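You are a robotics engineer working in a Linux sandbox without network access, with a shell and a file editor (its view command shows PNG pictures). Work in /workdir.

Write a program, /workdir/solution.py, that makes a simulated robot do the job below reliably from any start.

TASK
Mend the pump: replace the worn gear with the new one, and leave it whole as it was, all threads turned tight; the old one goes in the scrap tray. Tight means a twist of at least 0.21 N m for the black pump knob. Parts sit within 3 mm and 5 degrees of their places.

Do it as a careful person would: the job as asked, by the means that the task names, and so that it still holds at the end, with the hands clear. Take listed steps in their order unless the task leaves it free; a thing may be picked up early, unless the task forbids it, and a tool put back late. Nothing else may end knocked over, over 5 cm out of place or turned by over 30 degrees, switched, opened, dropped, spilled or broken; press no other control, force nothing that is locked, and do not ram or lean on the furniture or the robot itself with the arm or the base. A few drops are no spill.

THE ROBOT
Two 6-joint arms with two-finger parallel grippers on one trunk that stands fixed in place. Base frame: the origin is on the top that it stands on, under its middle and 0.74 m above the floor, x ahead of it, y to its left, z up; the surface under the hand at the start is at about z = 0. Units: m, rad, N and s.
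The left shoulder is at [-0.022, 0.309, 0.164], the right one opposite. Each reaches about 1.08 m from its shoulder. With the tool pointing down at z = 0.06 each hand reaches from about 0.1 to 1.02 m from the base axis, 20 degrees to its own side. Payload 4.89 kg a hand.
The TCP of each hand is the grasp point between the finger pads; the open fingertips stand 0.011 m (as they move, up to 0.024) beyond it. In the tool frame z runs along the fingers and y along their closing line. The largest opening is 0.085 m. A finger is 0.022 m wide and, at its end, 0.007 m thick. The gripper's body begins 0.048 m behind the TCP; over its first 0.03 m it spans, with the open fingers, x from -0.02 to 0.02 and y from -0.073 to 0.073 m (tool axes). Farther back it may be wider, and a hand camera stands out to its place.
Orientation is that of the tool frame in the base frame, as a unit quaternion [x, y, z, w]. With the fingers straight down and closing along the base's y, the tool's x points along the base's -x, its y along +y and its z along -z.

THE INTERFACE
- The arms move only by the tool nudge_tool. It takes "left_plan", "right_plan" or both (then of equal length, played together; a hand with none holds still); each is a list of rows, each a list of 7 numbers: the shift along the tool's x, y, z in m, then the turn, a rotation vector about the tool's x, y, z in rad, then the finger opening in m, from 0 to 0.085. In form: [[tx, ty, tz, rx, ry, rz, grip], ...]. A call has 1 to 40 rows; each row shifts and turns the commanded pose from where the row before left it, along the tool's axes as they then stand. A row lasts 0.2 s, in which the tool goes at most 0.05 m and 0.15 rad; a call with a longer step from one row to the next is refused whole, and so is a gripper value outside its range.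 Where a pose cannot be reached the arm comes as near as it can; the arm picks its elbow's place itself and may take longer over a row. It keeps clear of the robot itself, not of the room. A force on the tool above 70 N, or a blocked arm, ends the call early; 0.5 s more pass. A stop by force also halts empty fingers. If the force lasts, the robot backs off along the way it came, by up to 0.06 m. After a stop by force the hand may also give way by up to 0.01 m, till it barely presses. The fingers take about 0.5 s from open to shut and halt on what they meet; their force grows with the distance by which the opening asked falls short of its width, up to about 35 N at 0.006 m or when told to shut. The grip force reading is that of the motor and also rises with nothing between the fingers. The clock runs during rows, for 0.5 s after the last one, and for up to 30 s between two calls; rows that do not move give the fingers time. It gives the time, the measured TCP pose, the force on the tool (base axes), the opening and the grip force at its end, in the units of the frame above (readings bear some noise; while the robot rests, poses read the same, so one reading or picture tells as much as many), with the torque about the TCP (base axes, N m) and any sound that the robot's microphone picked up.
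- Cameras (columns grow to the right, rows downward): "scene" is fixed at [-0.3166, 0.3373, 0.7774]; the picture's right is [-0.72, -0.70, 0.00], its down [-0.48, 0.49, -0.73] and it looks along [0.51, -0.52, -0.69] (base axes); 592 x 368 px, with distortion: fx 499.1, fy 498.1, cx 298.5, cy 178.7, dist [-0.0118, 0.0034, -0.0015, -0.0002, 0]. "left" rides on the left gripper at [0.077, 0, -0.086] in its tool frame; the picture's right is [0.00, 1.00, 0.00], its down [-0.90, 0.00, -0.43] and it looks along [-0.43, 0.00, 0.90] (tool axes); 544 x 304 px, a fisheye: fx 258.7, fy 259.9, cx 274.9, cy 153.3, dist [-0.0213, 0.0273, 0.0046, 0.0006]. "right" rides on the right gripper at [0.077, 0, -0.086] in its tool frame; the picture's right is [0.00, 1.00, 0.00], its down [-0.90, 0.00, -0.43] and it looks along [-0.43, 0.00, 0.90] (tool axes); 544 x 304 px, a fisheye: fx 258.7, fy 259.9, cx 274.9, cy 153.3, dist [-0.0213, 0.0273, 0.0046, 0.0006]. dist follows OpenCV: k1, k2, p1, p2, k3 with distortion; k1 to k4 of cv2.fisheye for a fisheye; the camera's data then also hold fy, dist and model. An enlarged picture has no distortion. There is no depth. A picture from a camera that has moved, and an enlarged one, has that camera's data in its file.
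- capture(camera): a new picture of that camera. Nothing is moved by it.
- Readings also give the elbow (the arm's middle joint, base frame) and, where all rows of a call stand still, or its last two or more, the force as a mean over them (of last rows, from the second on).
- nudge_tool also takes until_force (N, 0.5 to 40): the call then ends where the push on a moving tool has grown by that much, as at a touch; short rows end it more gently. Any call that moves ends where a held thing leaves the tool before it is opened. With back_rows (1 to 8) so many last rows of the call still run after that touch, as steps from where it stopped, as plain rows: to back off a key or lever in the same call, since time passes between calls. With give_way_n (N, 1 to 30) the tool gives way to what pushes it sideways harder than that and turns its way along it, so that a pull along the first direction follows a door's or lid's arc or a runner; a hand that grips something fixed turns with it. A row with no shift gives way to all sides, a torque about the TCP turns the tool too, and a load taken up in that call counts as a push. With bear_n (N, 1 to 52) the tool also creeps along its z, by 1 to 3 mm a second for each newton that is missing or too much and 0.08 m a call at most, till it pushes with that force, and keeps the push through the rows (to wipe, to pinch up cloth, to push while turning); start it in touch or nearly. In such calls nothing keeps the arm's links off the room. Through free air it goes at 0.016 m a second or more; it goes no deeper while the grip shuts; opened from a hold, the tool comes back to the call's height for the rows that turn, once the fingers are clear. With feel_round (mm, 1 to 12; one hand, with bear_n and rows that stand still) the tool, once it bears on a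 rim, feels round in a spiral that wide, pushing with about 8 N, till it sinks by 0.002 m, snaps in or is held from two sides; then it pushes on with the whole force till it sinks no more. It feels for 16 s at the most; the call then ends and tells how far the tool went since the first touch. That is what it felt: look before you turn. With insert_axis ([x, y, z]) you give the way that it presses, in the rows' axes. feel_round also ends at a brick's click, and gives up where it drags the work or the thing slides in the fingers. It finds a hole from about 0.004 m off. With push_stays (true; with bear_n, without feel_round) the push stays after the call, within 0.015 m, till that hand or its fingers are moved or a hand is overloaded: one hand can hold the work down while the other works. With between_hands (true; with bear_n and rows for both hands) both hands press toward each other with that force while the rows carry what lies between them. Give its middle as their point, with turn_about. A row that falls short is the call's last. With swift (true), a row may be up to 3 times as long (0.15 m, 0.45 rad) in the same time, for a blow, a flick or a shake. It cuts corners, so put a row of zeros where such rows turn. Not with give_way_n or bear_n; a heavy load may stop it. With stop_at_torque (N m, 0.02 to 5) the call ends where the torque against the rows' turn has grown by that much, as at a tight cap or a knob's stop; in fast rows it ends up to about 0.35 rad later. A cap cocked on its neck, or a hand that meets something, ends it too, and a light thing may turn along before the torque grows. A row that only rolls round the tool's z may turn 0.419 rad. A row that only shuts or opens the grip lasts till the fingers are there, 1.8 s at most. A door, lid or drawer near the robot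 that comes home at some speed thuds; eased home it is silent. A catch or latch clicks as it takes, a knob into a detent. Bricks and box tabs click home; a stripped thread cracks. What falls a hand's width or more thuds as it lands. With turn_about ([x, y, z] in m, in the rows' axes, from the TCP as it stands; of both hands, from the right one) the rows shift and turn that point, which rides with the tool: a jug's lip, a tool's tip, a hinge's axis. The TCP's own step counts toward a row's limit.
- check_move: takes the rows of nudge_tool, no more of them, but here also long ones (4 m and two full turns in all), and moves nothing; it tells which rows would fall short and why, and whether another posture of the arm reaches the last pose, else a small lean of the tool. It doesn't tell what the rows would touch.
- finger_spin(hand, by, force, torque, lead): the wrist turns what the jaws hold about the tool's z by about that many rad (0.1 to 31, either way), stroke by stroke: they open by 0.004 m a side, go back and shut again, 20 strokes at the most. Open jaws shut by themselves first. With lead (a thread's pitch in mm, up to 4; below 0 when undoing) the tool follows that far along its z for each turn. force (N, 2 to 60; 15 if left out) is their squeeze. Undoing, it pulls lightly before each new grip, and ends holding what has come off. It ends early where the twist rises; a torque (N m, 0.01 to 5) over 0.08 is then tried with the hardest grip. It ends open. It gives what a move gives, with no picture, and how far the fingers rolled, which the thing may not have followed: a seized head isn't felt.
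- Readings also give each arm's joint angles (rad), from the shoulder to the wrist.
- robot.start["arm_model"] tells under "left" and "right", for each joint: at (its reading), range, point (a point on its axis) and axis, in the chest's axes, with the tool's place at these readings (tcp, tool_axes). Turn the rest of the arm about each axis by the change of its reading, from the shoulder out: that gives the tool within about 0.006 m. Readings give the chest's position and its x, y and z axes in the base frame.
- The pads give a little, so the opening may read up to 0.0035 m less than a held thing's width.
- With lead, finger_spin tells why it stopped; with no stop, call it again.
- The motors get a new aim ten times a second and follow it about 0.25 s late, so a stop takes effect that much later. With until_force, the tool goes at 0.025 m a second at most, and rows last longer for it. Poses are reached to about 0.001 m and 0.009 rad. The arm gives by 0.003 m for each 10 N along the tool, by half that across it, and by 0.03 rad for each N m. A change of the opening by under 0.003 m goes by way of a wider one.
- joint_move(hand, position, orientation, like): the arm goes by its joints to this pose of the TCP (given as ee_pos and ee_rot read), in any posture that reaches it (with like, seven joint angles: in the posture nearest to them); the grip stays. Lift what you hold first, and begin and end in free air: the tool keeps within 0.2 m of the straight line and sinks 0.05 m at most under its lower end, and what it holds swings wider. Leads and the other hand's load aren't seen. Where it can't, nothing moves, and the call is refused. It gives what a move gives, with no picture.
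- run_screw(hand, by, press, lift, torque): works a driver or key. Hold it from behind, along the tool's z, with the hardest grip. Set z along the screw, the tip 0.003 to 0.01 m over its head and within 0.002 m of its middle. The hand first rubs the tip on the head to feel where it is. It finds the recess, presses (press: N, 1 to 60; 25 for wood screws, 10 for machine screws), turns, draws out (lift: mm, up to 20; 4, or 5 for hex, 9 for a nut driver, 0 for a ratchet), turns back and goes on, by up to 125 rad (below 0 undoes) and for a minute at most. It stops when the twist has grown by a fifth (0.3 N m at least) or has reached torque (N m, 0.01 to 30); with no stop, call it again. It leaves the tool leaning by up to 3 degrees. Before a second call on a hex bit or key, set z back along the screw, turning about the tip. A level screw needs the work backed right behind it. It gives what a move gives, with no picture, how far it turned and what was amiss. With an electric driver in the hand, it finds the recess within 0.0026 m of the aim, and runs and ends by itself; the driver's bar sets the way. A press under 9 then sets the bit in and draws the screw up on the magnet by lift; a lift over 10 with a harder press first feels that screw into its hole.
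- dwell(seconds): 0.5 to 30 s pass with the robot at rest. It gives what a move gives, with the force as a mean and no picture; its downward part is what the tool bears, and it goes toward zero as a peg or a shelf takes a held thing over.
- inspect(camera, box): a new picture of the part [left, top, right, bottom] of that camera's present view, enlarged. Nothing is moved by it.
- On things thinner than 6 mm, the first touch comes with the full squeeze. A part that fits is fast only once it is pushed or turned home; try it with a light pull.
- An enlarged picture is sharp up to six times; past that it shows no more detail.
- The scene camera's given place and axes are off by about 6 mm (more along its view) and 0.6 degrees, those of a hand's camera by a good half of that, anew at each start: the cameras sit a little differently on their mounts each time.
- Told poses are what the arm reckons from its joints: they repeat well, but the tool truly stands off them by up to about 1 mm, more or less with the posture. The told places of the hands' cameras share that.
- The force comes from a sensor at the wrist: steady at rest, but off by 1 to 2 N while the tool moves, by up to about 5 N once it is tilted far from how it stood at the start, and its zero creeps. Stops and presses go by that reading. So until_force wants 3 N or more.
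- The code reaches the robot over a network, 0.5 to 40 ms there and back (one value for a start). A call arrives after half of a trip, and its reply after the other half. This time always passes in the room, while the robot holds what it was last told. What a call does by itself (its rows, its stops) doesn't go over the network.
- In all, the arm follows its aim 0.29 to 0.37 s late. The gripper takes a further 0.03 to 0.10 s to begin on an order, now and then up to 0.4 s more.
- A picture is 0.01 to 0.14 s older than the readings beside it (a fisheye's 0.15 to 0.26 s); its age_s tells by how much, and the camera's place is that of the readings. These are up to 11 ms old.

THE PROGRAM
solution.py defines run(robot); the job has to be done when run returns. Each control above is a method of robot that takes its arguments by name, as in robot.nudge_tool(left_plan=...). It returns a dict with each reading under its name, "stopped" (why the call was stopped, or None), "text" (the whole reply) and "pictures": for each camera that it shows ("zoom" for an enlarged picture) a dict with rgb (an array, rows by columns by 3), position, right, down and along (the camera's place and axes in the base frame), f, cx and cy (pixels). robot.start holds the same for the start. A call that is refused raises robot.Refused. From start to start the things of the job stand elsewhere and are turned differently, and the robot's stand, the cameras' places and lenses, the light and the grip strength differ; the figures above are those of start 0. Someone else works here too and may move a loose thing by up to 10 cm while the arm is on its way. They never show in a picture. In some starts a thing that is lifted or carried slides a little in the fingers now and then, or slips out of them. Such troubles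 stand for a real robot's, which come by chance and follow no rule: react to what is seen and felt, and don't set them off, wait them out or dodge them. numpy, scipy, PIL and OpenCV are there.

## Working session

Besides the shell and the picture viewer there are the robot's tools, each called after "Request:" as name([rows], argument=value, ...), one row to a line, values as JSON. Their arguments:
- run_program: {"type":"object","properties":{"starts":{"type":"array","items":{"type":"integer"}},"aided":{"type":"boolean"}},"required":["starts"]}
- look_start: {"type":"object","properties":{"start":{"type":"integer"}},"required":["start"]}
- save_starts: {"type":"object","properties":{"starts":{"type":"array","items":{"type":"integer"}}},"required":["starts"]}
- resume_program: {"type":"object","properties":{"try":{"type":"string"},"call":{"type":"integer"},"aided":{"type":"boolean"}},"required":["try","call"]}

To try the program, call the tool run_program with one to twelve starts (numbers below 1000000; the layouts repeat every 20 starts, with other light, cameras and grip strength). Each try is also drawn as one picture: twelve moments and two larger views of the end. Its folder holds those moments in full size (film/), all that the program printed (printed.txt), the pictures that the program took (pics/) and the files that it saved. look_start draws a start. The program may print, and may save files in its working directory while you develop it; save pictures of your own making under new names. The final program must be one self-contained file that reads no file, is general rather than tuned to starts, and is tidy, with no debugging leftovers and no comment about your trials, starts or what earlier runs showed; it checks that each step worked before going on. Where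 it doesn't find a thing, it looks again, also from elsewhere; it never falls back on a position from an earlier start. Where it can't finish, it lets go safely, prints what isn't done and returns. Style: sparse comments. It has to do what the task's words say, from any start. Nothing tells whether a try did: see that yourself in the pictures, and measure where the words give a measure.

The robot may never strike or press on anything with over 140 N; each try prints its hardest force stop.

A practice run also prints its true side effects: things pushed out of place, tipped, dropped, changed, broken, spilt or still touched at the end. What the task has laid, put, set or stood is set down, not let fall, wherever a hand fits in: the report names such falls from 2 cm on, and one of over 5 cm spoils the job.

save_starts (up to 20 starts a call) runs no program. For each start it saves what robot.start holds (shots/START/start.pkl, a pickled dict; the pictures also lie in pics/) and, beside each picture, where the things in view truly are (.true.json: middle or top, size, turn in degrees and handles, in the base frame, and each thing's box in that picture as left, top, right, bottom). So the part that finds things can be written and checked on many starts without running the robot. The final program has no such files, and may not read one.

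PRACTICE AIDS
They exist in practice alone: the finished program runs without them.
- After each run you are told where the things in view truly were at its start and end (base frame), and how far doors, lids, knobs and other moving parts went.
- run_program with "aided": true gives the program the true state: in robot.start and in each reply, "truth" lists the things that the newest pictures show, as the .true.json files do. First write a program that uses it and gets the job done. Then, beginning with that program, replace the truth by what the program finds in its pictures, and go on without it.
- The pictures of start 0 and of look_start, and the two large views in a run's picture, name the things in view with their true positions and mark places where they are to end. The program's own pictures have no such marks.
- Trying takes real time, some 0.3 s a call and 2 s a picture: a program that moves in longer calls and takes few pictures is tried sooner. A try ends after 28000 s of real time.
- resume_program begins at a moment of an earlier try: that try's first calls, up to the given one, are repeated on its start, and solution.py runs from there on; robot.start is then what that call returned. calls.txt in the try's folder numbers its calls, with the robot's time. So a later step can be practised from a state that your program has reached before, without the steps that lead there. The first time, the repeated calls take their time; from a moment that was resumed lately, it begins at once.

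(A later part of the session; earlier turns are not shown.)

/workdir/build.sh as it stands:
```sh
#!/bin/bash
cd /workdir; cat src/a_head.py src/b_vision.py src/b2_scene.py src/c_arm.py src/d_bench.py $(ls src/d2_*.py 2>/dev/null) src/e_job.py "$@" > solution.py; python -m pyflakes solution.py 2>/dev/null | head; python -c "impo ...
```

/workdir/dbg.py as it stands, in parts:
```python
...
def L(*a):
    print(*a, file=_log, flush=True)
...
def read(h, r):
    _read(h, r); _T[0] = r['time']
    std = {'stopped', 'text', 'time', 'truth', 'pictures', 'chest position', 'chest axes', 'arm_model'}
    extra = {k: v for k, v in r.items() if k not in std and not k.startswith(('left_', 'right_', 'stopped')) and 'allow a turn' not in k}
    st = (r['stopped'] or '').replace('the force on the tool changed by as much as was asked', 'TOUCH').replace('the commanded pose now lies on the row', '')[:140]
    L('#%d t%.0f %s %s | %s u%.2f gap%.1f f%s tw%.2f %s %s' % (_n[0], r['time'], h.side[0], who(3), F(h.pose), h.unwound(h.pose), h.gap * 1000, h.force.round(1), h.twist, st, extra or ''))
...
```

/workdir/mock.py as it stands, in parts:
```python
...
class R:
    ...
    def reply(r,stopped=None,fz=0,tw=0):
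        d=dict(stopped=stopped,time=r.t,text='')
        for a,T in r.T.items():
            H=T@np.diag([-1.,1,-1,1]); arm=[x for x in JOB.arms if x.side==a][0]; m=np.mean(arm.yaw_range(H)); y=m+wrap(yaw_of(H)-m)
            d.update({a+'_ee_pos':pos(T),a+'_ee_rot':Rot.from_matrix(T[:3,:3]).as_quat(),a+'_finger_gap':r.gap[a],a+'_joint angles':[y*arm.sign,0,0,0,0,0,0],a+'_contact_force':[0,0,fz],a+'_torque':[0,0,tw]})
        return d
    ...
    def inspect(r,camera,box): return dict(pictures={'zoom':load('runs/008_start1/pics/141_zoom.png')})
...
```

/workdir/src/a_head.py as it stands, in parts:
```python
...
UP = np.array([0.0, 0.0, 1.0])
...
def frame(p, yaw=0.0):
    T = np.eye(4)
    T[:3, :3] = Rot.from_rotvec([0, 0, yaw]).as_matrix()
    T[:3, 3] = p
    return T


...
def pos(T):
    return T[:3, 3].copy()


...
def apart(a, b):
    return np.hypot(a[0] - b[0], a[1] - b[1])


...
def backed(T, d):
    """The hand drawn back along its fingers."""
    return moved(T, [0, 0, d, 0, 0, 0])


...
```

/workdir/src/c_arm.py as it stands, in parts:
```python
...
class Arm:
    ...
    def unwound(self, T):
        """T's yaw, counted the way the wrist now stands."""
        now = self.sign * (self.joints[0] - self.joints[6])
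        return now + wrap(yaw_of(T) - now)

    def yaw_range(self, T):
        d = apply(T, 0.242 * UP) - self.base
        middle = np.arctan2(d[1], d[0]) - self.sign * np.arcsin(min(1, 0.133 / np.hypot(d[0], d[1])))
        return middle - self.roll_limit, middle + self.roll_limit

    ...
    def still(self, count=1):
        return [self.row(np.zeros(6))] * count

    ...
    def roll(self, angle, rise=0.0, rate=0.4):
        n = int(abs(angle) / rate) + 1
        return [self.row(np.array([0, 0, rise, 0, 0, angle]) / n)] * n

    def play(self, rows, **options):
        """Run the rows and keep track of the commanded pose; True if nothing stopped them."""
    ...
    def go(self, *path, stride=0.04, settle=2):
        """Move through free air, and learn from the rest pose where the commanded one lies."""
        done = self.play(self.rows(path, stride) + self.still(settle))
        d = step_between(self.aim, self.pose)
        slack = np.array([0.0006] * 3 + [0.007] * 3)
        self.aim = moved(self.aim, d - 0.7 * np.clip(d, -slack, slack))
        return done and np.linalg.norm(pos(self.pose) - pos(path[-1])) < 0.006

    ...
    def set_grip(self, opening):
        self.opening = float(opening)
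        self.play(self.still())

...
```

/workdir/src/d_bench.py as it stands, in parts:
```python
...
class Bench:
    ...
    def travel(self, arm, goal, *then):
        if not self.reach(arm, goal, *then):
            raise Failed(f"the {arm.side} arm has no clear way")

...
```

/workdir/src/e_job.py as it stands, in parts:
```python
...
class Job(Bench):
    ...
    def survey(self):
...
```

```bash
cd /workdir && grep -n -A12 '^#66 ' runs/010_start7/log.txt | cut -c1-420; echo ...;  grep -A14 '^#128 ' runs/010_start7/log.txt | cut -c1-420
```

```text
61:#66 t135 r go<lift<remove_knob | [279.4 -21.3 139. ] y-147.6 t0.1 u3.71 gap30.8 f[-0.4 -0.1 -0.5] tw0.02  
62-    refine look_at_load<set_aside<remove_knob #67 knob 0.31 [ -0.2   0.2 -29.7] y3.9 t1.2
63-    refine look_at_load<set_aside<remove_knob #67 knob 0.39 [ -0.3  -0.  -29.5] y5.2 t0.4
64-    refine look_at_load<set_aside<remove_knob #67 knob 0.16 [  1.5  -0.7 -35.7] y-0.7 t0.3
65-#69 t138 r go<reach<set_down | [149.4 135.   74.1] y-147.6 t0.2 u3.71 gap0.0 f[ 0.   0.3 -0.3] tw0.01  
66-#70 t139 r check_hold<reach<set_down | [149.4 135.   74.2] y-147.6 t0.2 u3.71 gap0.0 f[-0.1  0.   0. ] tw-0.01 stopped in row 2 (right hand): the held thing left the tool; the commanded pose is now the measured one 
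67-#71 t140 r go<after_slip<after_slip | [149.7 134.9 114.4] y-147.6 t0.2 u3.71 gap0.0 f[-0.6 -0.  -0.2] tw0.01  
68-#72 t142 r set_grip<after_slip<after_slip | [149.7 134.9 114.3] y-147.6 t0.2 u3.71 gap85.0 f[-0.5  0.2 -0.4] tw0.02  
69-    truth [('new gear', [0.362, 0.041, 0.018], -108.0, 0), ('ump cover', [0.28, 0.03, 0.058], -90.0, 0), ('pump knob', [0.28, 0.081, 0.082], -90.0, 0), ('pump knob', [0.15, 0.2, 0.012], -157.0, 180), ('crap tray', [0.283, 0.167, 0.004], 1.0, None), ('crap tray', [0.283, 0.167, 0.014], 1.0, 0), ('leaflet', [0.55, 0.067, 0.133], -78.0, 0)]
70-#75 t151 r go<reach<remove_knob | [272.9  84.1 141.2] y-100.0 t0.4 u-1.74 gap44.5 f[-0.4  0.1 -0.4] tw0.00  
71-#76 t153 r go<reach<remove_knob | [278.7  81.6 142.5] y-115.9 t0.4 u-2.02 gap44.5 f[-0.5  0.  -0.2] tw-0.01  
72-#77 t155 r feel<remove_knob<<module> | [279.5  81.6  98.5] y-115.8 t0.4 u-2.02 gap44.5 f[0.  0.1 0. ] tw0.00  
73-#78 t156 r regrip_knob<remove_knob<<module> | [279.5  81.6  98.7] y-115.8 t0.4 u-2.02 gap44.5 f[-0.1 -0.   0. ] tw0.01  
...
#128 t273 r set_grip<grasp<draw_out | [279.1  30.8  69.9] y89.8 t0.1 u1.57 gap56.2 f[-0.3 -0.1  0.8] tw0.00  
#129 t276 r feel<lift<draw_out | [279.3  30.4 111.2] y89.8 t0.2 u1.57 gap56.2 f[ 0.  -0.1 -2.5] tw0.00  
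#130 t277 r go<lift<draw_out | [279.4  30.3 116.9] y89.8 t0.2 u1.57 gap56.2 f[-0.2  0.  -2.8] tw0.00  
    refine look_at_load<set_aside<remove_cover #131 cover 0.65 [ -0.9  -0.1 -23.5] y0.1 t0.4
    refine look_at_load<set_aside<remove_cover #131 cover 0.65 [ -0.9  -0.1 -23.5] y0.1 t0.3
    refine look_at_load<set_aside<remove_cover #131 cover 0.64 [ -0.9  -0.1 -23.6] y0.1 t0.3
#133 t279 r go<reach<set_down | [203.  -83.3 154.5] y123.9 t0.1 u2.16 gap0.0 f[-0.2  0.4 -0.1] tw0.01 stopped in row 8 (right hand): the held thing left the tool; the commanded pose is now the measured one 
#134 t280 r check_hold<reach<set_down | [204.4 -82.4 154.6] y123.5 t0.2 u2.16 gap0.0 f[-0.4 -0.2 -0.1] tw0.00  
#135 t282 r go<after_slip<after_slip | [203.9 -82.9 194.7] y123.5 t0.2 u2.16 gap0.0 f[-0.5 -0.2 -0.3] tw0.00  
#136 t283 r set_grip<after_slip<after_slip | [203.9 -82.9 194.6] y123.5 t0.2 u2.16 gap84.6 f[-0.2  0.  -0.4] tw0.01  
    truth [('rive gear', [0.28, 0.046, 0.048], -90.0, 0), ('new gear', [0.362, 0.041, 0.018], -108.0, 0), ('ump cover', [0.102, 0.035, 0.012], -81.0, 0), ('pump knob', [0.332, -0.119, 0.012], 116.0, 0), ('pump knob', [0.15, 0.2, 0.012], -157.0, 180), ('worn gear', [0.28, 0.014, 0.048], -72.0, 0), ('crap tray', [0.283, 0.167, 0.004], 1.0, None), ('crap tray', [0.283, 0.167, 0.014], 1.0, 0), ('leaflet', [0.55, 0.067, 0
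#139 t285 r go<reach<gear_in_chamber | [280.2  84.4 126.1] y89.8 t0.3 u1.57 gap84.6 f[ 0.2  0.2 -0.1] tw0.01  
    match look<gear_in_chamber<scrap_gear #140 worn gear 0.90 [278.9  14.   30. ] y0.0 t0.0
    refine look<gear_in_chamber<scrap_gear #140 worn gear 0.88 [279.2  13.9  30. ] y-0.1 t0.0
#142 t287 r go<reach<draw_out | [280.   13.8 131.8] y89.8 t0.3 u1.57 gap26.9 f[-0.   0.2 -0.1] tw0.02  
```

View /workdir/runs/010_start7/film.png

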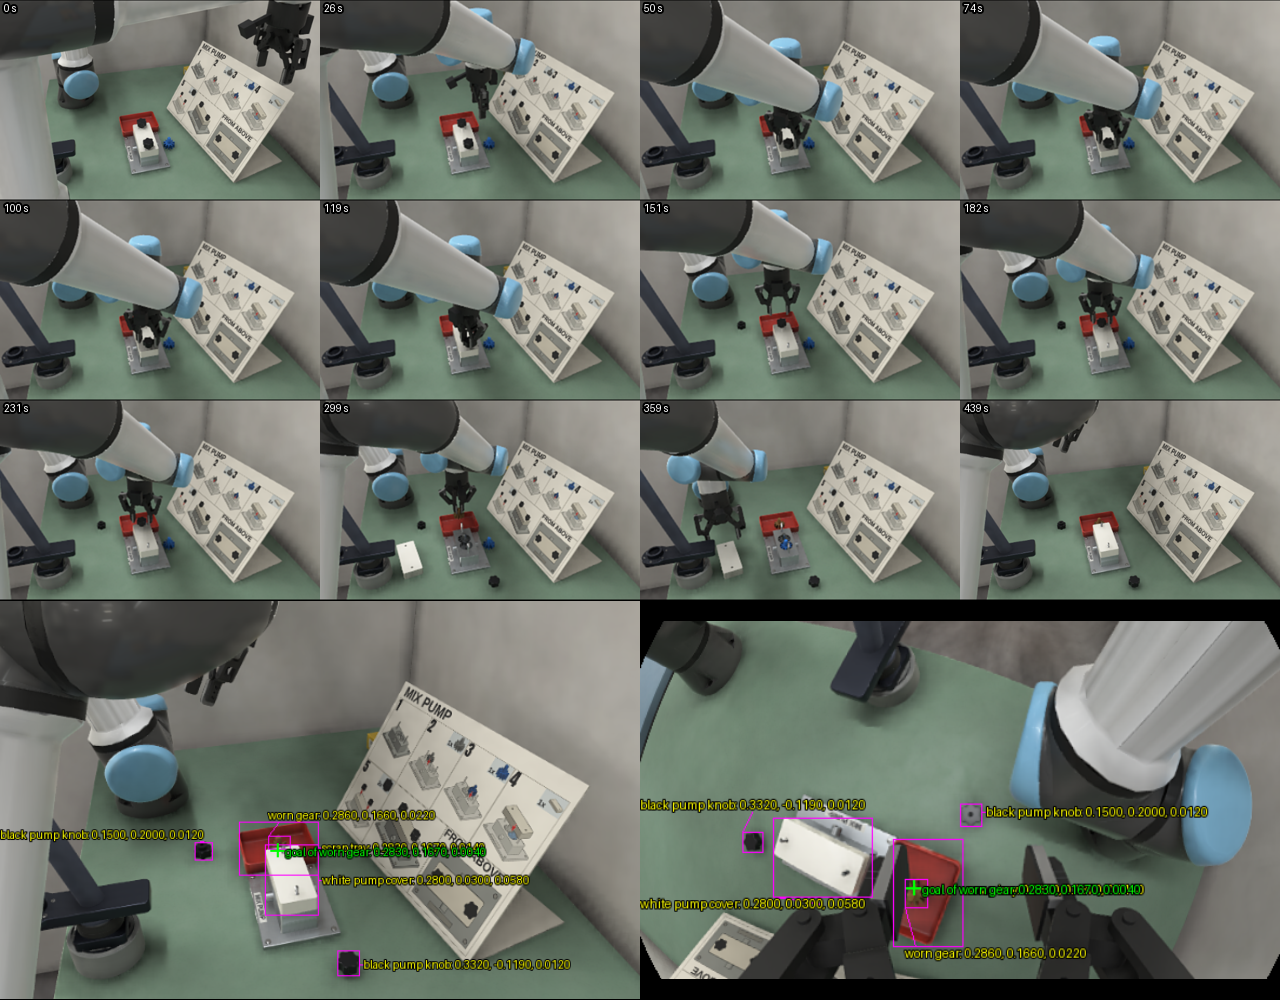

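```bash
cd /workdir && head -20 runs/010_start0/calls.txt | tr '\n' ';'; echo; head -14 runs/010_start0/log.txt | cut -c1-200; grep -E 'seat|fit_knob' runs/010_start0/log.txt | grep -v -E '^#[0-9]+ t[0-9]+ r (regrip_knob|set_grip<regrip)' | cut -c1-250 | sed 's/<<module>//' | head -90
```

```text
1 1.1 s nudge_tool;2 2.1 s nudge_tool;3 5.5 s nudge_tool;4 5.6 s check_move;5 8.6 s nudge_tool;6 8.6 s capture;7 11.3 s nudge_tool;8 11.3 s check_move;9 13.8 s nudge_tool;10 13.8 s capture;11 19.5 s nudge_tool;12 19.6 s check_move;13 19.6 s check_move;14 19.6 s check_move;15 23.1 s nudge_tool;16 23.1 s inspect;17 23.2 s check_move;18 25.4 s nudge_tool;19 25.4 s inspect;20 25.5 s check_move;
#0 t0 r __init__<__init__<<module> | [ 385.7 -547.9  340.8] y-0.0 t0.1 u-0.00 gap85.2 f[0. 0. 0.] tw0.00  
#0 t0 l __init__<__init__<<module> | [388.2   8.8 376.2] y0.1 t0.1 u0.00 gap85.2 f[0. 0. 0.] tw0.00  
#1 t1 r go<survey<<module> | [ 385.2 -548.2  420.2] y0.0 t0.3 u-0.00 gap85.2 f[ 0.1  0.8 -0.5] tw-0.01  
#2 t2 l go<survey<<module> | [387.7   9.  420.4] y0.1 t0.1 u0.00 gap85.2 f[ 0.   0.  -0.6] tw0.00  
#3 t6 l go<make_way<reach | [330.5 299.1 599.8] y0.1 t0.1 u0.00 gap85.2 f[-0.8  0.4  0.9] tw-0.01  
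#5 t9 r go<reach<overviews | [ 330.3 -240.3  419.8] y0.1 t15.9 u0.00 gap85.2 f[0.3 0.4 0.4] tw-0.02  
    truth [('new gear', [0.193, -0.345, 0.018], 46.0, 0), ('ump cover', [0.23, -0.12, 0.058], -90.0, 0), ('pump knob', [0.23, -0.069, 0.082], -90.0, 0), ('pump knob', [0.23, -0.171, 0.082], -90.0, 0),
#7 t11 r go<make_way<reach | [ 330.2 -300.   599.5] y0.1 t0.3 u0.00 gap85.2 f[-0.9 -0.3  0.7] tw-0.03  
#9 t14 l go<reach<overviews | [330.7 240.2 419.9] y0.0 t16.0 u0.00 gap85.2 f[-0.3  0.3 -0.1] tw0.02  
    truth [('new gear', [0.193, -0.345, 0.018], 46.0, 0), ('ump cover', [0.23, -0.12, 0.058], -90.0, 0), ('pump knob', [0.23, -0.069, 0.082], -90.0, 0), ('pump knob', [0.23, -0.171, 0.082], -90.0, 0),
    pump_sightings survey<<module><_run_code ['[ 231. -122.    0.] y91.1 t0.0', '[418.  26.   0.] y53.1 t0.0', '[391.  37.   0.] y86.6 t0.0']
    sightings best_sighting<survey<<module> #10 scrap tray ['[233.6 133.    0. ] y92.1 t0.0']
    sightings best_sighting<survey<<module> #10 scrap tray ['[227.4 147.8   0. ] y93.4 t0.0']
    sightings best_sighting<survey<<module> #10 new gear ['[ 195.6 -350.5    0. ] y90.0 t0.0', '[  26.3 -542.4    0. ] y79.1 t0.0']
#185 t357 r go<reach<seat | [ 229.8 -136.3  154.8] y86.0 t0.2 u1.50 gap12.0 f[ 0.5  0.5 -0.4] tw0.00  
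    refine look_at_load<seat<fit #186 new gear 0.98 [  0.4   0.4 -41. ] y166.0 t2.3
    refine look_at_load<seat<fit #186 new gear 0.98 [  0.5   0.4 -41.4] y166.0 t1.9
    refine look_at_load<seat<fit #186 new gear 0.16 [  0.8  -0.1 -49.9] y164.5 t0.7
#187 t359 r go<seat<fit | [ 229.1 -136.8   98.6] y85.9 t0.4 u1.50 gap12.0 f[0.4 0.2 0. ] tw0.03  
#188 t360 r go<seat<fit | [ 230.2 -137.    91.2] y86.0 t0.3 u1.50 gap12.0 f[ 0.5  0.7 -0.3] tw0.03  
#189 t362 r feel<seat<fit | [ 230.3 -136.7   71.6] y85.9 t0.3 u1.50 gap12.0 f[0.7 0.6 0.4] tw0.02 stopped in row 6 (right hand): TOUCH; 's line, as far along as the tool got 
#205 t388 r go<reach<seat | [ 230.1 -119.1  154.5] y90.0 t0.0 u1.57 gap56.0 f[ 0.8  1.  -2.9] tw0.05  
    refine look_at_load<seat<fit #206 cover 0.89 [ -0.9   0.4 -23.5] y0.1 t0.3
    refine look_at_load<seat<fit #206 cover 0.89 [ -0.9   0.4 -23.5] y0.1 t0.3
    refine look_at_load<seat<fit #206 cover 0.89 [ -0.9   0.4 -23.5] y0.1 t0.3
#207 t389 r go<seat<fit | [ 230.4 -118.9  120.4] y90.0 t0.0 u1.57 gap56.0 f[ 0.5  0.7 -2. ] tw0.02  
#208 t390 r go<seat<fit | [ 230.5 -119.   112.5] y90.0 t0.0 u1.57 gap56.0 f[ 0.4  0.8 -2.3] tw0.04  
#209 t393 r feel<seat<fit | [ 230.6 -118.6   70.8] y90.0 t0.0 u1.57 gap56.0 f[ 0.5  0.4 -1.9] tw0.05 stopped in row 10 (right hand): TOUCH; 's line, as far along as the tool got 
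#222 t417 r go<reach<seat | [ 229.6 -170.9  154.9] y-168.5 t0.1 u3.34 gap31.6 f[ 0.3  0.7 -0.4] tw0.00  
    refine look_at_load<seat<fit #223 knob 1.00 [  1.1   0.4 -29.3] y3.8 t0.9
    refine look_at_load<seat<fit #223 knob 1.00 [  1.2   0.4 -29.4] y3.8 t1.1
    refine look_at_load<seat<fit #223 knob 0.30 [  1.6  -0.2 -39.5] y3.9 t1.6
#224 t418 r go<seat<fit | [ 230.6 -170.4  126.5] y-168.5 t0.1 u3.34 gap31.6 f[0.1 0.3 0. ] tw0.01  
#225 t420 r go<seat<fit | [ 230.3 -170.5  117.8] y-168.1 t0.3 u3.35 gap31.6 f[ 0.4  0.5 -0.1] tw0.02  
#226 t421 r feel<seat<fit | [ 230.  -170.8  104.9] y-168.1 t0.2 u3.35 gap31.6 f[-0.4  0.5  0.9] tw0.02 stopped in row 4 (right hand): TOUCH; 's line, as far along as the tool got 
#228 t424 r go<regrip_knob<fit_knob | [ 230.  -170.8  105.6] y-162.4 t0.3 u3.45 gap44.4 f[ 0.3  0.2 -0.4] tw0.02  
#230 t429 r fit_knob<_run_code | [ 230.  -171.1  104.9] y-138.8 t0.3 u-2.42 gap31.6 f[-1.4 -0.8  6.1] tw0.04  
#231 t430 r fit_knob<_run_code | [ 230.  -171.1  104.9] y-138.8 t0.3 u-2.42 gap31.6 f[-0.5 -0.4  3.3] tw0.03  
#232 t433 r on_thread<fit_knob | [ 230.  -171.1  104.9] y-138.8 t0.3 u-2.42 gap31.6 f[ 0.9  0.7 -0.6] tw0.06  
#234 t439 r go<regrip_knob<fit_knob | [ 229.7 -171.2  104.4] y-162.6 t0.3 u3.44 gap44.4 f[ 0.7  0.3 -0. ] tw0.03  
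#236 t445 r fit_knob<_run_code | [ 230.  -171.2  103.7] y-138.9 t0.0 u-2.42 gap31.2 f[-1.   0.3  6. ] tw0.07  
#237 t446 r fit_knob<_run_code | [ 230.  -171.3  103.7] y-139.0 t0.0 u-2.43 gap31.2 f[-0.2  0.6  3.4] tw0.08  
#238 t448 r on_thread<fit_knob | [ 230.  -171.3  103.7] y-138.8 t0.0 u-2.42 gap31.2 f[ 1.   1.1 -0.7] tw-0.01  
#240 t455 r go<regrip_knob<fit_knob | [ 229.6 -171.3  105.1] y-162.4 t0.1 u3.45 gap44.0 f[ 0.6  0.6 -0. ] tw0.03  
#242 t460 r fit_knob<_run_code | [ 229.7 -171.4  104.3] y-138.5 t0.2 u-2.42 gap30.4 f[-1.2  0.5  5.6] tw0.05  
#243 t461 r fit_knob<_run_code | [ 229.7 -171.4  104.3] y-138.5 t0.2 u-2.42 gap30.4 f[-0.4  0.7  3.5] tw0.05  
#244 t464 r on_thread<fit_knob | [ 229.7 -171.4  104.3] y-138.5 t0.2 u-2.42 gap30.4 f[ 0.9  1.1 -0.6] tw0.01  
#246 t470 r go<regrip_knob<fit_knob | [ 229.6 -171.2  104.3] y-162.5 t0.2 u3.45 gap44.8 f[0.8 0.7 0.1] tw0.03  
#248 t475 r fit_knob<_run_code | [ 229.6 -171.3  103.5] y-138.9 t0.0 u-2.42 gap31.2 f[-0.1  0.6  3.2] tw0.05  
#249 t476 r fit_knob<_run_code | [ 229.6 -171.3  103.5] y-138.9 t0.0 u-2.42 gap31.2 f[-0.2  0.6  3.3] tw0.05  
#250 t479 r on_thread<fit_knob | [ 229.6 -171.3  103.5] y-138.7 t0.0 u-2.42 gap31.2 f[ 0.9  0.9 -0.6] tw-0.02  
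#252 t485 r go<regrip_knob<fit_knob | [ 230.  -170.9  104.8] y-162.5 t0.2 u3.45 gap44.0 f[ 0.1  0.3 -0.1] tw0.01  
#254 t491 r fit_knob<_run_code | [ 229.9 -171.2  104.3] y-138.8 t0.2 u-2.42 gap31.6 f[-0.5 -1.1  6.3] tw0.02  
#255 t492 r fit_knob<_run_code | [ 229.9 -171.2  104.3] y-139.0 t0.1 u-2.43 gap31.6 f[-0.3 -0.3  3.8] tw0.03  
#256 t493 r on_thread<fit_knob | [ 229.8 -171.2  104.3] y-138.7 t0.1 u-2.42 gap31.6 f[ 0.8  1.  -0.1] tw0.02  
#258 t499 r go<regrip_knob<fit_knob | [ 230.1 -170.7  105.1] y-162.5 t0.2 u3.45 gap44.4 f[0.2 0.5 0. ] tw-0.01  
#260 t509 r fit_knob<_run_code | [ 230.3 -171.   103.5] y-130.4 t0.0 u-2.28 gap31.6 f[0.3 0.7 0.4] tw0.04  
#261 t510 r fit_knob<_run_code | [ 230.3 -171.   103.5] y-138.9 t0.0 u-2.42 gap31.6 f[1. 1. 0.] tw0.05  
#262 t512 r fit_knob<_run_code | [ 230.2 -170.9  103.5] y-138.8 t0.2 u-2.42 gap31.6 f[ 1.5  1.9 -0.9] tw0.05  
#263 t513 r on_thread<fit_knob | [ 230.2 -170.9  103.5] y-138.8 t0.2 u-2.42 gap31.6 f[ 2.1  2.8 -7.1] tw0.00  
#265 t520 r go<regrip_knob<fit_knob | [ 230.  -170.8  104.5] y-162.8 t0.1 u3.44 gap44.4 f[ 0.2  0.3 -0. ] tw0.02  
#267 t526 r fit_knob<_run_code | [ 230.5 -170.7  104.3] y53.1 t0.2 u0.93 gap31.2 f[ 0.2 -0.1  1.4] tw-0.09 stopped in row 19 (right hand): the torque grew by the amount asked; the commanded pose is now the measured one 
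#268 t528 r fit_knob<_run_code | [ 230.5 -170.7  104.3] y50.7 t0.2 u0.88 gap31.2 f[ 0.7 -0.1  0.5] tw0.12  
#269 t529 r fit_knob<_run_code | [ 230.5 -170.7  104.3] y47.8 t0.2 u0.83 gap31.2 f[ 0.6 -0.2  0.3] tw0.08  
#270 t530 r fit_knob<_run_code | [ 230.5 -170.7  104.3] y45.2 t0.2 u0.79 gap31.2 f[0.3 0.6 0.4] tw0.21  
#271 t531 r fit_knob<_run_code | [ 230.5 -170.7  104.3] y42.2 t0.2 u0.74 gap31.2 f[ 0.7 -0.1  0.4] tw-0.05  
#272 t533 r fit_knob<_run_code | [ 230.5 -170.8  104.3] y39.3 t0.2 u0.69 gap31.2 f[0.6 0.  0.4] tw0.31  
#273 t534 r fit_knob<_run_code | [ 230.5 -170.8  104.3] y36.5 t0.1 u0.64 gap31.2 f[0.5 0.1 0.8] tw0.18  
#274 t535 r fit_knob<_run_code | [ 230.4 -170.7  104.2] y33.7 t0.2 u0.59 gap31.2 f[0.3 0.1 0.5] tw-0.06  
#275 t536 r fit_knob<_run_code | [ 230.5 -170.8  104.1] y31.0 t0.2 u0.54 gap31.2 f[0.7 0.1 0.5] tw0.47  
#276 t537 r set_grip<release<fit_knob | [ 230.5 -170.8  104.1] y30.5 t0.2 u0.53 gap46.0 f[ 0.4  0.4 -0.1] tw0.01  
#277 t539 r go<release<fit_knob | [ 230.2 -170.9  164.2] y30.5 t0.2 u0.53 gap46.0 f[0.1 0.  0.1] tw0.02  
#290 t558 r go<reach<seat | [232.1 -67.5 154.4] y-153.4 t0.2 u3.61 gap31.2 f[ 0.3 -0.1 -0. ] tw0.03  
    refine look_at_load<seat<fit #291 knob 0.93 [  2.6   0.4 -28.6] y-96.0 t2.4
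    refine look_at_load<seat<fit #291 knob 0.93 [  2.7   0.4 -28.6] y-96.0 t2.5
    refine look_at_load<seat<fit #291 knob 0.21 [  5.3   0.6 -39.6] y-96.1 t3.2
#292 t560 r go<seat<fit | [232.3 -67.3 126.1] y-153.4 t0.2 u3.61 gap31.2 f[ 0.2  0.6 -0.1] tw0.01  
#293 t561 r go<seat<fit | [232.5 -67.5 117.6] y-153.4 t0.2 u3.61 gap31.2 f[ 0.7  0.4 -0.2] tw0.02  
#294 t562 r feel<seat<fit | [231.9 -68.2 111.9] y-153.4 t0.3 u3.61 gap31.2 f[-1.1 -1.5 -0.8] tw0.01 stopped in row 3 (right hand): TOUCH; 's line, as far along as the tool got 
#295 t581 r seat<fit<fit_knob | [231.3 -68.7 103. ] y-151.6 t0.8 u3.64 gap31.2 f[-0.4  0.3  6. ] tw0.03  {'the right tool went since the first touch': [-0.0001, -0.0003, -0.0014]}
#297 t584 r go<regrip_knob<fit_knob | [231.7 -74.1 101.8] y-147.8 t0.2 u3.70 gap44.0 f[ 0.3  0.5 -0.3] tw0.00  
#299 t589 r fit_knob<_run_code | [230.  -69.7 101.2] y-123.7 t0.7 u-2.16 gap30.4 f[-9.3 18.8  3.1] tw0.06  
#300 t590 r fit_knob<_run_code | [230.  -69.8 101.2] y-123.8 t0.7 u-2.16 gap30.4 f[-7.5 19.3 -0.1] tw0.01  
#301 t592 r on_thread<fit_knob | [230.  -69.8 101.1] y-123.8 t0.9 u-2.16 gap30.4 f[-6.5 19.6  0.2] tw0.02  
#303 t598 r go<regrip_knob<fit_knob | [229.5 -70.4 104.2] y-147.8 t0.3 u3.70 gap44.4 f[ 0.4  0.3 -0.4] tw0.01  
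#305 t602 r fit_knob<_run_code | [229.7 -70.1 103.4] y-124.1 t0.3 u-2.17 gap30.8 f[-2.3 -0.3  6. ] tw0.05  
#306 t603 r fit_knob<_run_code | [229.6 -70.1 103.5] y-124.1 t0.3 u-2.17 gap30.8 f[-0.7 -0.3  2.9] tw0.01  
#307 t606 r on_thread<fit_knob | [229.6 -70.1 103.5] y-124.1 t0.3 u-2.17 gap30.8 f[ 0.6  0.8 -0.7] tw-0.02  
#309 t612 r go<regrip_knob<fit_knob | [230.3 -68.9 104.6] y-148.0 t0.4 u3.70 gap44.0 f[-0.   0.4 -0.1] tw0.01  
#311 t617 r fit_knob<_run_code | [230.4 -68.8 103.6] y-124.1 t0.1 u-2.17 gap31.2 f[-0.5 -0.8  6.2] tw0.05  
#312 t618 r fit_knob<_run_code | [230.4 -68.8 103.6] y-124.2 t0.2 u-2.17 gap31.2 f[ 0.2 -0.5  3.6] tw0.03  
#313 t620 r on_thread<fit_knob | [230.4 -68.9 103.6] y-123.9 t0.5 u-2.16 gap31.2 f[ 1.3  0.2 -0.7] tw0.03  
#315 t627 r go<regrip_knob<fit_knob | [229.8 -69.3 103.9] y-148.0 t0.2 u3.70 gap44.4 f[ 0.1  0.2 -0. ] tw0.02  
#317 t632 r fit_knob<_run_code | [230.  -69.4 103.1] y-124.2 t0.1 u-2.17 gap31.6 f[-0.6  0.2  3.9] tw0.04  
#318 t633 r fit_knob<_run_code | [230.  -69.4 103.1] y-124.2 t0.1 u-2.17 gap31.6 f[-0.8  0.1  3.6] tw0.04  
#319 t636 r on_thread<fit_knob | [230.  -69.4 103.1] y-124.1 t0.1 u-2.17 gap31.6 f[ 0.8  0.5 -0.6] tw-0.02  
#321 t642 r go<regrip_knob<fit_knob | [230.1 -69.  104.7] y-148.0 t0.2 u3.70 gap44.4 f[ 0.3  0.4 -0.3] tw0.02  
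#323 t648 r fit_knob<_run_code | [230.2 -69.2 104. ] y-124.5 t0.3 u-2.17 gap31.2 f[-0.6 -1.4  5.8] tw0.02  
#324 t648 r fit_knob<_run_code | [230.2 -69.2 104. ] y-124.5 t0.3 u-2.17 gap31.2 f[ 0.6 -0.4  3.2] tw0.03  
#325 t651 r on_thread<fit_knob | [230.2 -69.2 104. ] y-124.2 t0.2 u-2.17 gap31.2 f[ 0.9  0.9 -0.9] tw0.00  
#327 t657 r go<regrip_knob<fit_knob | [230.1 -68.9 104.5] y-147.6 t0.2 u3.71 gap44.4 f[ 0.3  0.5 -0.1] tw0.01  
#329 t668 r fit_knob<_run_code | [230.3 -69.  104. ] y-115.7 t0.3 u-2.02 gap30.8 f[ 0.4 -0.4  0.6] tw0.03  
#330 t668 r fit_knob<_run_code | [230.3 -69.  103.9] y-124.3 t0.3 u-2.17 gap30.8 f[ 1.4 -0.9  0.4] tw0.04  
#331 t670 r fit_knob<_run_code | [230.3 -69.  103.9] y-124.3 t0.2 u-2.17 gap30.8 f[ 1.5 -0.2  0.5] tw0.02  
```

```bash
cd /workdir && cat > e6.py <<'E'
def work(j):
    j.survey(); arm=j.main; robot=arm.robot
    def tr(k):
        r=robot.inspect(camera=arm.side,box=[200,100,340,240])
        return [(t['yaw'],t['centre'][2]) for t in r['truth'] if t['name']=='black pump knob' and apart(t['centre'],pos(k.home))<0.01]
    def reads(n=5):
        out=[]
        for i in range(n):
            arm.play(arm.still(1)); out.append(arm.twist)
        return out
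    def start(k):
        arm.opening=0.044; g=frame(pos(k.home)+0.029*UP,np.mean(arm.yaw_range(k.home))+1.5); j.travel(arm,backed(g,0.045)); arm.go(g); print('free',reads(),tr(k)); arm.set_grip(0); print('grip',arm.gap,arm.reply['right_grip_force'])
    k=j.knobs[1]; start(k)
    arm.play(arm.roll(0.8,0,0.1)+arm.still(1)); print('undone',tr(k))
    for tq in(0.2,0.3,0.4):
        a=arm.unwound(arm.pose); arm.play(arm.roll(-1.2,0,0.05),stop_at_torque=tq); print('stop',tq,'%.2f'%(a-arm.unwound(arm.pose)),arm.twist,bool(arm.stopped),reads(3),tr(k))
    arm.play(arm.roll(1.5,0,0.1)+arm.still(1)); print('undone',tr(k))
    for tq in(0.25,0.4):
        r=robot.finger_spin(hand=arm.side,by=3.0,torque=tq,lead=1.0); arm.read(r); arm.aim=arm.pose.copy(); arm.opening=0.044; print('spin',tq,r['time'],r['stopped'],{a:b for a,b in r.items() if a not in('text','truth','stopped','pictures') and not a.startswith(('left','right','chest'))},tr(k)); L(r['text'])
    arm.go(backed(arm.aim,0.05))
    k=j.knobs[0]; start(k)
    arm.play(arm.roll(0.3,0,0.1)+arm.still(1)); a0=arm.unwound(arm.pose)-0.3
    for i in range(22):
        arm.play(arm.roll(-0.1,0,0.05)+arm.still(1)); txt=arm.reply['text']; x=[arm.twist]+reads(3)
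        print('%.2f'%(a0-arm.unwound(arm.pose)),x,tr(k) if i%2 else '','CRACK' if 'crack' in txt else '')
        if 'crack' in txt: break
    arm.set_grip(0.044); j.todo=[]
Job.work=work
E
./build.sh dbg.py e6.py
```

```text
1342 solution.py
```

Request:
run_program(starts=[2,4,6,8], aided=true)

```text
start 2: the program ran to its end; ended at 211 s after 172 calls; force stops 0; side effects: none; picture: runs/011_start2/film.png
truly, at the start (base frame, m): new gear middle [0.231, -0.189, 0.018], turned -20.0 degrees; white pump cover middle [0.23, -0.02, 0.058], turned -90.0 degrees; black pump knob middle [0.23, 0.031, 0.082], turned -90.0 degrees; black pump knob middle [0.23, -0.071, 0.082], turned -90.0 degrees; scrap tray top [0.23, 0.25, 0.004], turned -87.0 degrees; leaflet middle [0.494, 0.088, 0.133], turned -102.0 degrees; grease carton middle [0.56, 0.41, 0.02], turned -82.0 degrees; scrap tray middle [0.23, 0.25, 0.014], turned -87.0 degrees
truly, at the end (base frame, m): new gear middle [0.231, -0.189, 0.018], turned -20.0 degrees; white pump cover middle [0.23, -0.02, 0.058], turned -90.0 degrees; black pump knob middle [0.23, 0.031, 0.081], turned -115.0 degrees; black pump knob middle [0.23, -0.071, 0.081], turned -142.0 degrees; scrap tray top [0.23, 0.25, 0.004], turned -87.0 degrees; leaflet middle [0.494, 0.088, 0.133], turned -102.0 degrees
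-0.09), np.float64(0.0), np.float64(0.02)] [(-110.0, 0.082)]
undone [(-24.0, 0.082)]
spin 0.25 86.1 the twist at the wrist rose to the torque asked for {'time': 86.1, 'fingers rolled': 1.344, 'strokes': 3} [(-105.0, 0.081)]
spin 0.4 98.8 the twist at the wrist rose to the torque asked for {'time': 98.8, 'fingers rolled': 0.0, 'strokes': 2} [(-115.0, 0.081)]
free [np.float64(0.02), np.float64(0.02), np.float64(0.02), np.float64(0.02), np.float64(0.02)] [(-90.0, 0.082)]
grip 0.0312 44.6
-0.20 [np.float64(0.04), np.float64(0.04), np.float64(0.04), np.float64(0.04)]  
-0.10 [np.float64(0.09), np.float64(0.03), np.float64(0.05), np.float64(0.05)] [(-85.0, 0.082)] 
0.00 [np.float64(0.15), np.float64(0.09), np.float64(0.08), np.float64(0.1)]  
0.10 [np.float64(0.18), np.float64(0.14), np.float64(0.09), np.float64(0.08)] [(-97.0, 0.082)] 
0.20 [np.float64(0.18), np.float64(0.1), np.float64(0.12), np.float64(0.13)]  
0.30 [np.float64(0.35), np.float64(0.2), np.float64(0.29), np.float64(0.05)] [(-109.0, 0.081)] 
0.40 [np.float64(0.43), np.float64(0.24), np.float64(0.09), np.float64(0.12)]  
0.50 [np.float64(0.34), np.float64(0.04), np.float64(0.16), np.float64(0.43)] [(-120.0, 0.081)] 
0.60 [np.float64(0.43), np.float64(0.07), np.float64(0.43), np.float64(0.17)]  
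0.69 [np.float64(0.54), np.float64(0.22), np.float64(0.57), np.float64(0.16)] [(-130.0, 0.081)] 
0.80 [np.float64(0.74), np.float64(0.31), np.float64(0.21), np.float64(0.29)]  
0.90 [np.float64(0.61), np.float64(0.16), np.float64(-0.08), np.float64(0.38)] [(-135.0, 0.081)] 
1.01 [np.float64(0.28), np.float64(0.06), np.float64(0.32), np.float64(-0.23)]  
1.11 [np.float64(-0.15), np.float64(0.18), np.float64(-0.29), np.float64(-0.31)] [(-135.0, 0.081)] 
1.21 [np.float64(0.28), np.float64(-0.28), np.float64(-0.09), np.float64(-0.27)]  
1.30 [np.float64(0.67), np.float64(0.08), np.float64(0.29), np.float64(0.58)] [(-136.0, 0.081)] 
1.39 [np.float64(0.77), np.float64(0.42), np.float64(0.58), np.float64(0.27)]  
1.50 [np.float64(0.41), np.float64(0.12), np.float64(0.51), np.float64(0.49)] [(-141.0, 0.081)] 
1.60 [np.float64(0.42), np.float64(-0.09), np.float64(0.29), np.float64(0.1)]  
1.70 [np.float64(0.28), np.float64(-0.06), np.float64(-0.46), np.float64(-0.43)] [(-141.0, 0.081)] 
1.81 [np.float64(0.2), np.float64(-0.11), np.float64(0.21), np.float64(-0.56)]  
1.90 [np.float64(0.52), np.float64(0.53), np.float64(-0.19), np.float64(0.35)] [(-142.0, 0.081)] 
The pump is mended.
calls 172 robot s 211 real s 505

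start 4: the program ran to its end; ended at 206 s after 172 calls; force stops 0; side effects: none; picture: runs/011_start4/film.png
truly, at the start (base frame, m): new gear middle [0.239, -0.313, 0.018], turned 118.0 degrees; white pump cover middle [0.28, -0.12, 0.058], turned -90.0 degrees; black pump knob middle [0.28, -0.069, 0.082], turned -90.0 degrees; black pump knob middle [0.28, -0.171, 0.082], turned -90.0 degrees; scrap tray top [0.28, 0.15, 0.004], turned -87.0 degrees; leaflet middle [0.573, -0.081, 0.133], turned -79.0 degrees; scrap tray middle [0.28, 0.15, 0.014], turned -87.0 degrees
truly, at the end (base frame, m): new gear middle [0.239, -0.313, 0.018], turned 118.0 degrees; white pump cover middle [0.28, -0.12, 0.058], turned -90.0 degrees; black pump knob middle [0.28, -0.069, 0.081], turned -119.0 degrees; black pump knob middle [0.28, -0.171, 0.081], turned -133.0 degrees; scrap tray top [0.28, 0.15, 0.004], turned -87.0 degrees; leaflet middle [0.573, -0.081, 0.133], turned -79.0 degrees
p.float64(0.0), np.float64(-0.09)] [(-111.0, 0.081)]
undone [(-33.0, 0.082)]
spin 0.25 85.1 the twist at the wrist rose to the torque asked for {'time': 85.1, 'fingers rolled': 1.379, 'strokes': 3} [(-118.0, 0.081)]
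spin 0.4 97.3 the twist at the wrist rose to the torque asked for {'time': 97.3, 'fingers rolled': 0.0, 'strokes': 2} [(-119.0, 0.081)]
free [np.float64(0.02), np.float64(0.02), np.float64(0.03), np.float64(0.03), np.float64(0.02)] [(-90.0, 0.082)]
grip 0.0311 35.6
-0.20 [np.float64(0.02), np.float64(-0.01), np.float64(-0.01), np.float64(0.0)]  
-0.10 [np.float64(0.04), np.float64(0.02), np.float64(0.0), np.float64(-0.01)] [(-84.0, 0.082)] 
-0.00 [np.float64(0.13), np.float64(0.07), np.float64(0.02), np.float64(-0.01)]  
0.10 [np.float64(0.12), np.float64(0.02), np.float64(0.02), np.float64(-0.08)] [(-93.0, 0.082)] 
0.20 [np.float64(0.22), np.float64(0.07), np.float64(0.02), np.float64(0.01)]  
0.30 [np.float64(0.22), np.float64(0.1), np.float64(-0.11), np.float64(-0.06)] [(-103.0, 0.082)] 
0.40 [np.float64(0.21), np.float64(0.23), np.float64(-0.15), np.float64(0.07)]  
0.50 [np.float64(0.29), np.float64(0.35), np.float64(0.13), np.float64(-0.08)] [(-113.0, 0.081)] 
0.59 [np.float64(0.53), np.float64(0.13), np.float64(0.22), np.float64(0.32)]  
0.69 [np.float64(0.31), np.float64(0.06), np.float64(0.26), np.float64(0.39)] [(-122.0, 0.081)] 
0.79 [np.float64(0.7), np.float64(0.49), np.float64(0.54), np.float64(0.62)]  
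0.89 [np.float64(0.56), np.float64(0.56), np.float64(-0.09), np.float64(0.4)] [(-131.0, 0.081)] 
0.99 [np.float64(0.32), np.float64(0.51), np.float64(0.43), np.float64(0.13)]  
1.10 [np.float64(0.44), np.float64(-0.1), np.float64(-0.14), np.float64(-0.02)] [(-132.0, 0.081)] 
1.20 [np.float64(-0.21), np.float64(-0.32), np.float64(-0.01), np.float64(0.15)]  
1.30 [np.float64(-0.1), np.float64(0.24), np.float64(-0.08), np.float64(-0.5)] [(-131.0, 0.081)] 
1.39 [np.float64(0.68), np.float64(0.6), np.float64(-0.12), np.float64(-0.01)]  
1.49 [np.float64(0.14), np.float64(-0.03), np.float64(0.15), np.float64(0.4)] [(-133.0, 0.081)] 
1.60 [np.float64(0.07), np.float64(-0.13), np.float64(0.21), np.float64(-0.1)]  
1.70 [np.float64(0.38), np.float64(-0.12), np.float64(-0.24), np.float64(0.09)] [(-133.0, 0.081)] 
1.80 [np.float64(0.05), np.float64(0.2), np.float64(-0.26), np.float64(-0.24)]  
1.90 [np.float64(0.15), np.float64(0.28), np.float64(0.18), np.float64(-0.32)] [(-133.0, 0.081)] 
The pump is mended.
calls 172 robot s 206 real s 485

start 6: the program ran to its end; ended at 199 s after 172 calls; force stops 0; side effects: none; picture: runs/011_start6/film.png
truly, at the start (base frame, m): new gear middle [0.258, -0.205, 0.018], turned -94.0 degrees; white pump cover middle [0.18, -0.02, 0.058], turned -90.0 degrees; black pump knob middle [0.18, 0.031, 0.082], turned -90.0 degrees; black pump knob middle [0.18, -0.071, 0.082], turned -90.0 degrees; scrap tray top [0.18, 0.25, 0.004], turned -87.0 degrees; leaflet middle [0.486, -0.032, 0.133], turned -84.0 degrees; grease carton middle [0.51, 0.41, 0.02], turned -82.0 degrees
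truly, at the end (base frame, m): new gear middle [0.258, -0.205, 0.018], turned -94.0 degrees; white pump cover middle [0.18, -0.02, 0.058], turned -90.0 degrees; black pump knob middle [0.18, 0.031, 0.081], turned -113.0 degrees; black pump knob middle [0.18, -0.071, 0.081], turned -135.0 degrees; scrap tray top [0.18, 0.25, 0.004], turned -87.0 degrees; leaflet middle [0.486, -0.032, 0.133], turned -84.0 degrees
, np.float64(-0.06), np.float64(-0.06)] [(-111.0, 0.081)]
undone [(-24.0, 0.082)]
spin 0.25 82.8 the twist at the wrist rose to the torque asked for {'time': 82.8, 'fingers rolled': 1.414, 'strokes': 3} [(-106.0, 0.081)]
spin 0.4 95.3 the twist at the wrist rose to the torque asked for {'time': 95.3, 'fingers rolled': 0.0, 'strokes': 2} [(-113.0, 0.081)]
free [np.float64(0.0), np.float64(0.0), np.float64(0.0), np.float64(0.0), np.float64(-0.01)] [(-90.0, 0.082)]
grip 0.0305 41.1
-0.20 [np.float64(0.03), np.float64(0.01), np.float64(0.01), np.float64(0.01)]  
-0.10 [np.float64(0.04), np.float64(0.03), np.float64(0.02), np.float64(0.03)] [(-84.0, 0.082)] 
0.00 [np.float64(0.07), np.float64(0.05), np.float64(0.04), np.float64(0.03)]  
0.10 [np.float64(0.13), np.float64(0.1), np.float64(0.0), np.float64(0.01)] [(-96.0, 0.082)] 
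0.20 [np.float64(0.19), np.float64(0.02), np.float64(-0.03), np.float64(0.11)]  
0.30 [np.float64(0.17), np.float64(0.08), np.float64(0.13), np.float64(-0.03)] [(-106.0, 0.082)] 
0.40 [np.float64(0.31), np.float64(0.22), np.float64(-0.07), np.float64(-0.05)]  
0.50 [np.float64(0.33), np.float64(0.39), np.float64(0.24), np.float64(0.19)] [(-116.0, 0.081)] 
0.60 [np.float64(0.33), np.float64(0.23), np.float64(-0.02), np.float64(0.25)]  
0.70 [np.float64(0.45), np.float64(0.38), np.float64(0.01), np.float64(0.52)] [(-126.0, 0.081)] 
0.80 [np.float64(0.35), np.float64(0.05), np.float64(0.11), np.float64(0.07)]  
0.90 [np.float64(0.36), np.float64(-0.01), np.float64(0.3), np.float64(-0.05)] [(-131.0, 0.081)] 
1.01 [np.float64(0.39), np.float64(-0.06), np.float64(0.14), np.float64(-0.06)]  
1.11 [np.float64(0.16), np.float64(0.25), np.float64(-0.22), np.float64(0.08)] [(-132.0, 0.081)] 
1.21 [np.float64(0.04), np.float64(0.05), np.float64(-0.02), np.float64(0.01)]  
1.30 [np.float64(0.35), np.float64(0.46), np.float64(-0.26), np.float64(-0.18)] [(-132.0, 0.081)] 
1.39 [np.float64(0.53), np.float64(0.13), np.float64(0.19), np.float64(0.15)]  
1.50 [np.float64(0.23), np.float64(-0.03), np.float64(-0.05), np.float64(0.08)] [(-135.0, 0.081)] 
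1.60 [np.float64(0.24), np.float64(-0.14), np.float64(0.03), np.float64(0.13)]  
1.70 [np.float64(-0.35), np.float64(-0.02), np.float64(0.06), np.float64(0.13)] [(-135.0, 0.081)] 
1.81 [np.float64(0.14), np.float64(0.17), np.float64(0.16), np.float64(0.08)]  
1.89 [np.float64(0.63), np.float64(0.01), np.float64(-0.04), np.float64(-0.1)] [(-135.0, 0.081)] 
The pump is mended.
calls 172 robot s 199 real s 479

start 8: the program ran to its end; ended at 202 s after 172 calls; force stops 0; side effects: none; picture: runs/011_start8/film.png
truly, at the start (base frame, m): new gear middle [0.387, -0.343, 0.018], turned 130.0 degrees; white pump cover middle [0.28, -0.12, 0.058], turned -90.0 degrees; black pump knob middle [0.28, -0.069, 0.082], turned -90.0 degrees; black pump knob middle [0.28, -0.171, 0.082], turned -90.0 degrees; scrap tray top [0.28, 0.15, 0.004], turned -87.0 degrees; leaflet middle [0.559, -0.074, 0.133], turned -94.0 degrees; scrap tray middle [0.28, 0.15, 0.014], turned -87.0 degrees; grease carton middle [0.61, 0.31, 0.02], turned -82.0 degrees
truly, at the end (base frame, m): new gear middle [0.387, -0.343, 0.018], turned 130.0 degrees; white pump cover middle [0.28, -0.12, 0.058], turned -90.0 degrees; black pump knob middle [0.28, -0.069, 0.081], turned -120.0 degrees; black pump knob middle [0.28, -0.171, 0.081], turned -146.0 degrees; scrap tray top [0.28, 0.15, 0.004], turned -87.0 degrees; leaflet middle [0.559, -0.074, 0.133], turned -94.0 degrees
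0.03), np.float64(0.0), np.float64(0.02)] [(-110.0, 0.081)]
undone [(-25.0, 0.082)]
spin 0.25 84.5 the twist at the wrist rose to the torque asked for {'time': 84.5, 'fingers rolled': 1.379, 'strokes': 3} [(-118.0, 0.081)]
spin 0.4 96.7 the twist at the wrist rose to the torque asked for {'time': 96.7, 'fingers rolled': 0.0, 'strokes': 2} [(-120.0, 0.081)]
free [np.float64(0.01), np.float64(0.01), np.float64(0.01), np.float64(0.02), np.float64(0.01)] [(-90.0, 0.082)]
grip 0.0313 45.3
-0.20 [np.float64(0.04), np.float64(0.02), np.float64(-0.04), np.float64(-0.01)]  
-0.10 [np.float64(0.02), np.float64(-0.02), np.float64(-0.03), np.float64(0.03)] [(-84.0, 0.082)] 
0.00 [np.float64(0.08), np.float64(0.03), np.float64(0.03), np.float64(-0.03)]  
0.10 [np.float64(0.15), np.float64(0.07), np.float64(-0.04), np.float64(-0.04)] [(-94.0, 0.082)] 
0.20 [np.float64(0.1), np.float64(0.05), np.float64(0.01), np.float64(-0.16)]  
0.30 [np.float64(0.19), np.float64(0.13), np.float64(0.05), np.float64(-0.06)] [(-104.0, 0.082)] 
0.40 [np.float64(0.01), np.float64(0.12), np.float64(-0.05), np.float64(-0.11)]  
0.50 [np.float64(0.13), np.float64(0.27), np.float64(0.02), np.float64(0.07)] [(-113.0, 0.081)] 
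0.60 [np.float64(0.21), np.float64(0.18), np.float64(0.25), np.float64(0.1)]  
0.69 [np.float64(0.62), np.float64(0.25), np.float64(-0.11), np.float64(0.24)] [(-123.0, 0.081)] 
0.80 [np.float64(0.66), np.float64(0.7), np.float64(0.17), np.float64(-0.09)]  
0.89 [np.float64(0.18), np.float64(0.76), np.float64(0.36), np.float64(0.6)] [(-132.0, 0.081)] 
0.99 [np.float64(0.0), np.float64(0.6), np.float64(-0.16), np.float64(0.68)]  
1.09 [np.float64(0.49), np.float64(0.24), np.float64(0.16), np.float64(0.62)] [(-140.0, 0.081)] 
1.20 [np.float64(0.63), np.float64(-0.02), np.float64(0.5), np.float64(-0.12)]  
1.30 [np.float64(0.32), np.float64(0.12), np.float64(0.34), np.float64(0.03)] [(-141.0, 0.081)] 
1.40 [np.float64(0.21), np.float64(-0.3), np.float64(-0.22), np.float64(0.19)]  
1.50 [np.float64(0.45), np.float64(0.14), np.float64(0.41), np.float64(0.35)] [(-141.0, 0.081)] 
1.59 [np.float64(0.46), np.float64(0.33), np.float64(0.59), np.float64(0.36)]  
1.69 [np.float64(0.62), np.float64(0.72), np.float64(0.03), np.float64(0.52)] [(-145.0, 0.081)] 
1.80 [np.float64(0.43), np.float64(-0.19), np.float64(0.5), np.float64(0.23)]  
1.90 [np.float64(0.41), np.float64(-0.04), np.float64(0.34), np.float64(0.13)] [(-146.0, 0.081)] 
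The pump is mended.
calls 172 robot s 202 real s 478
```

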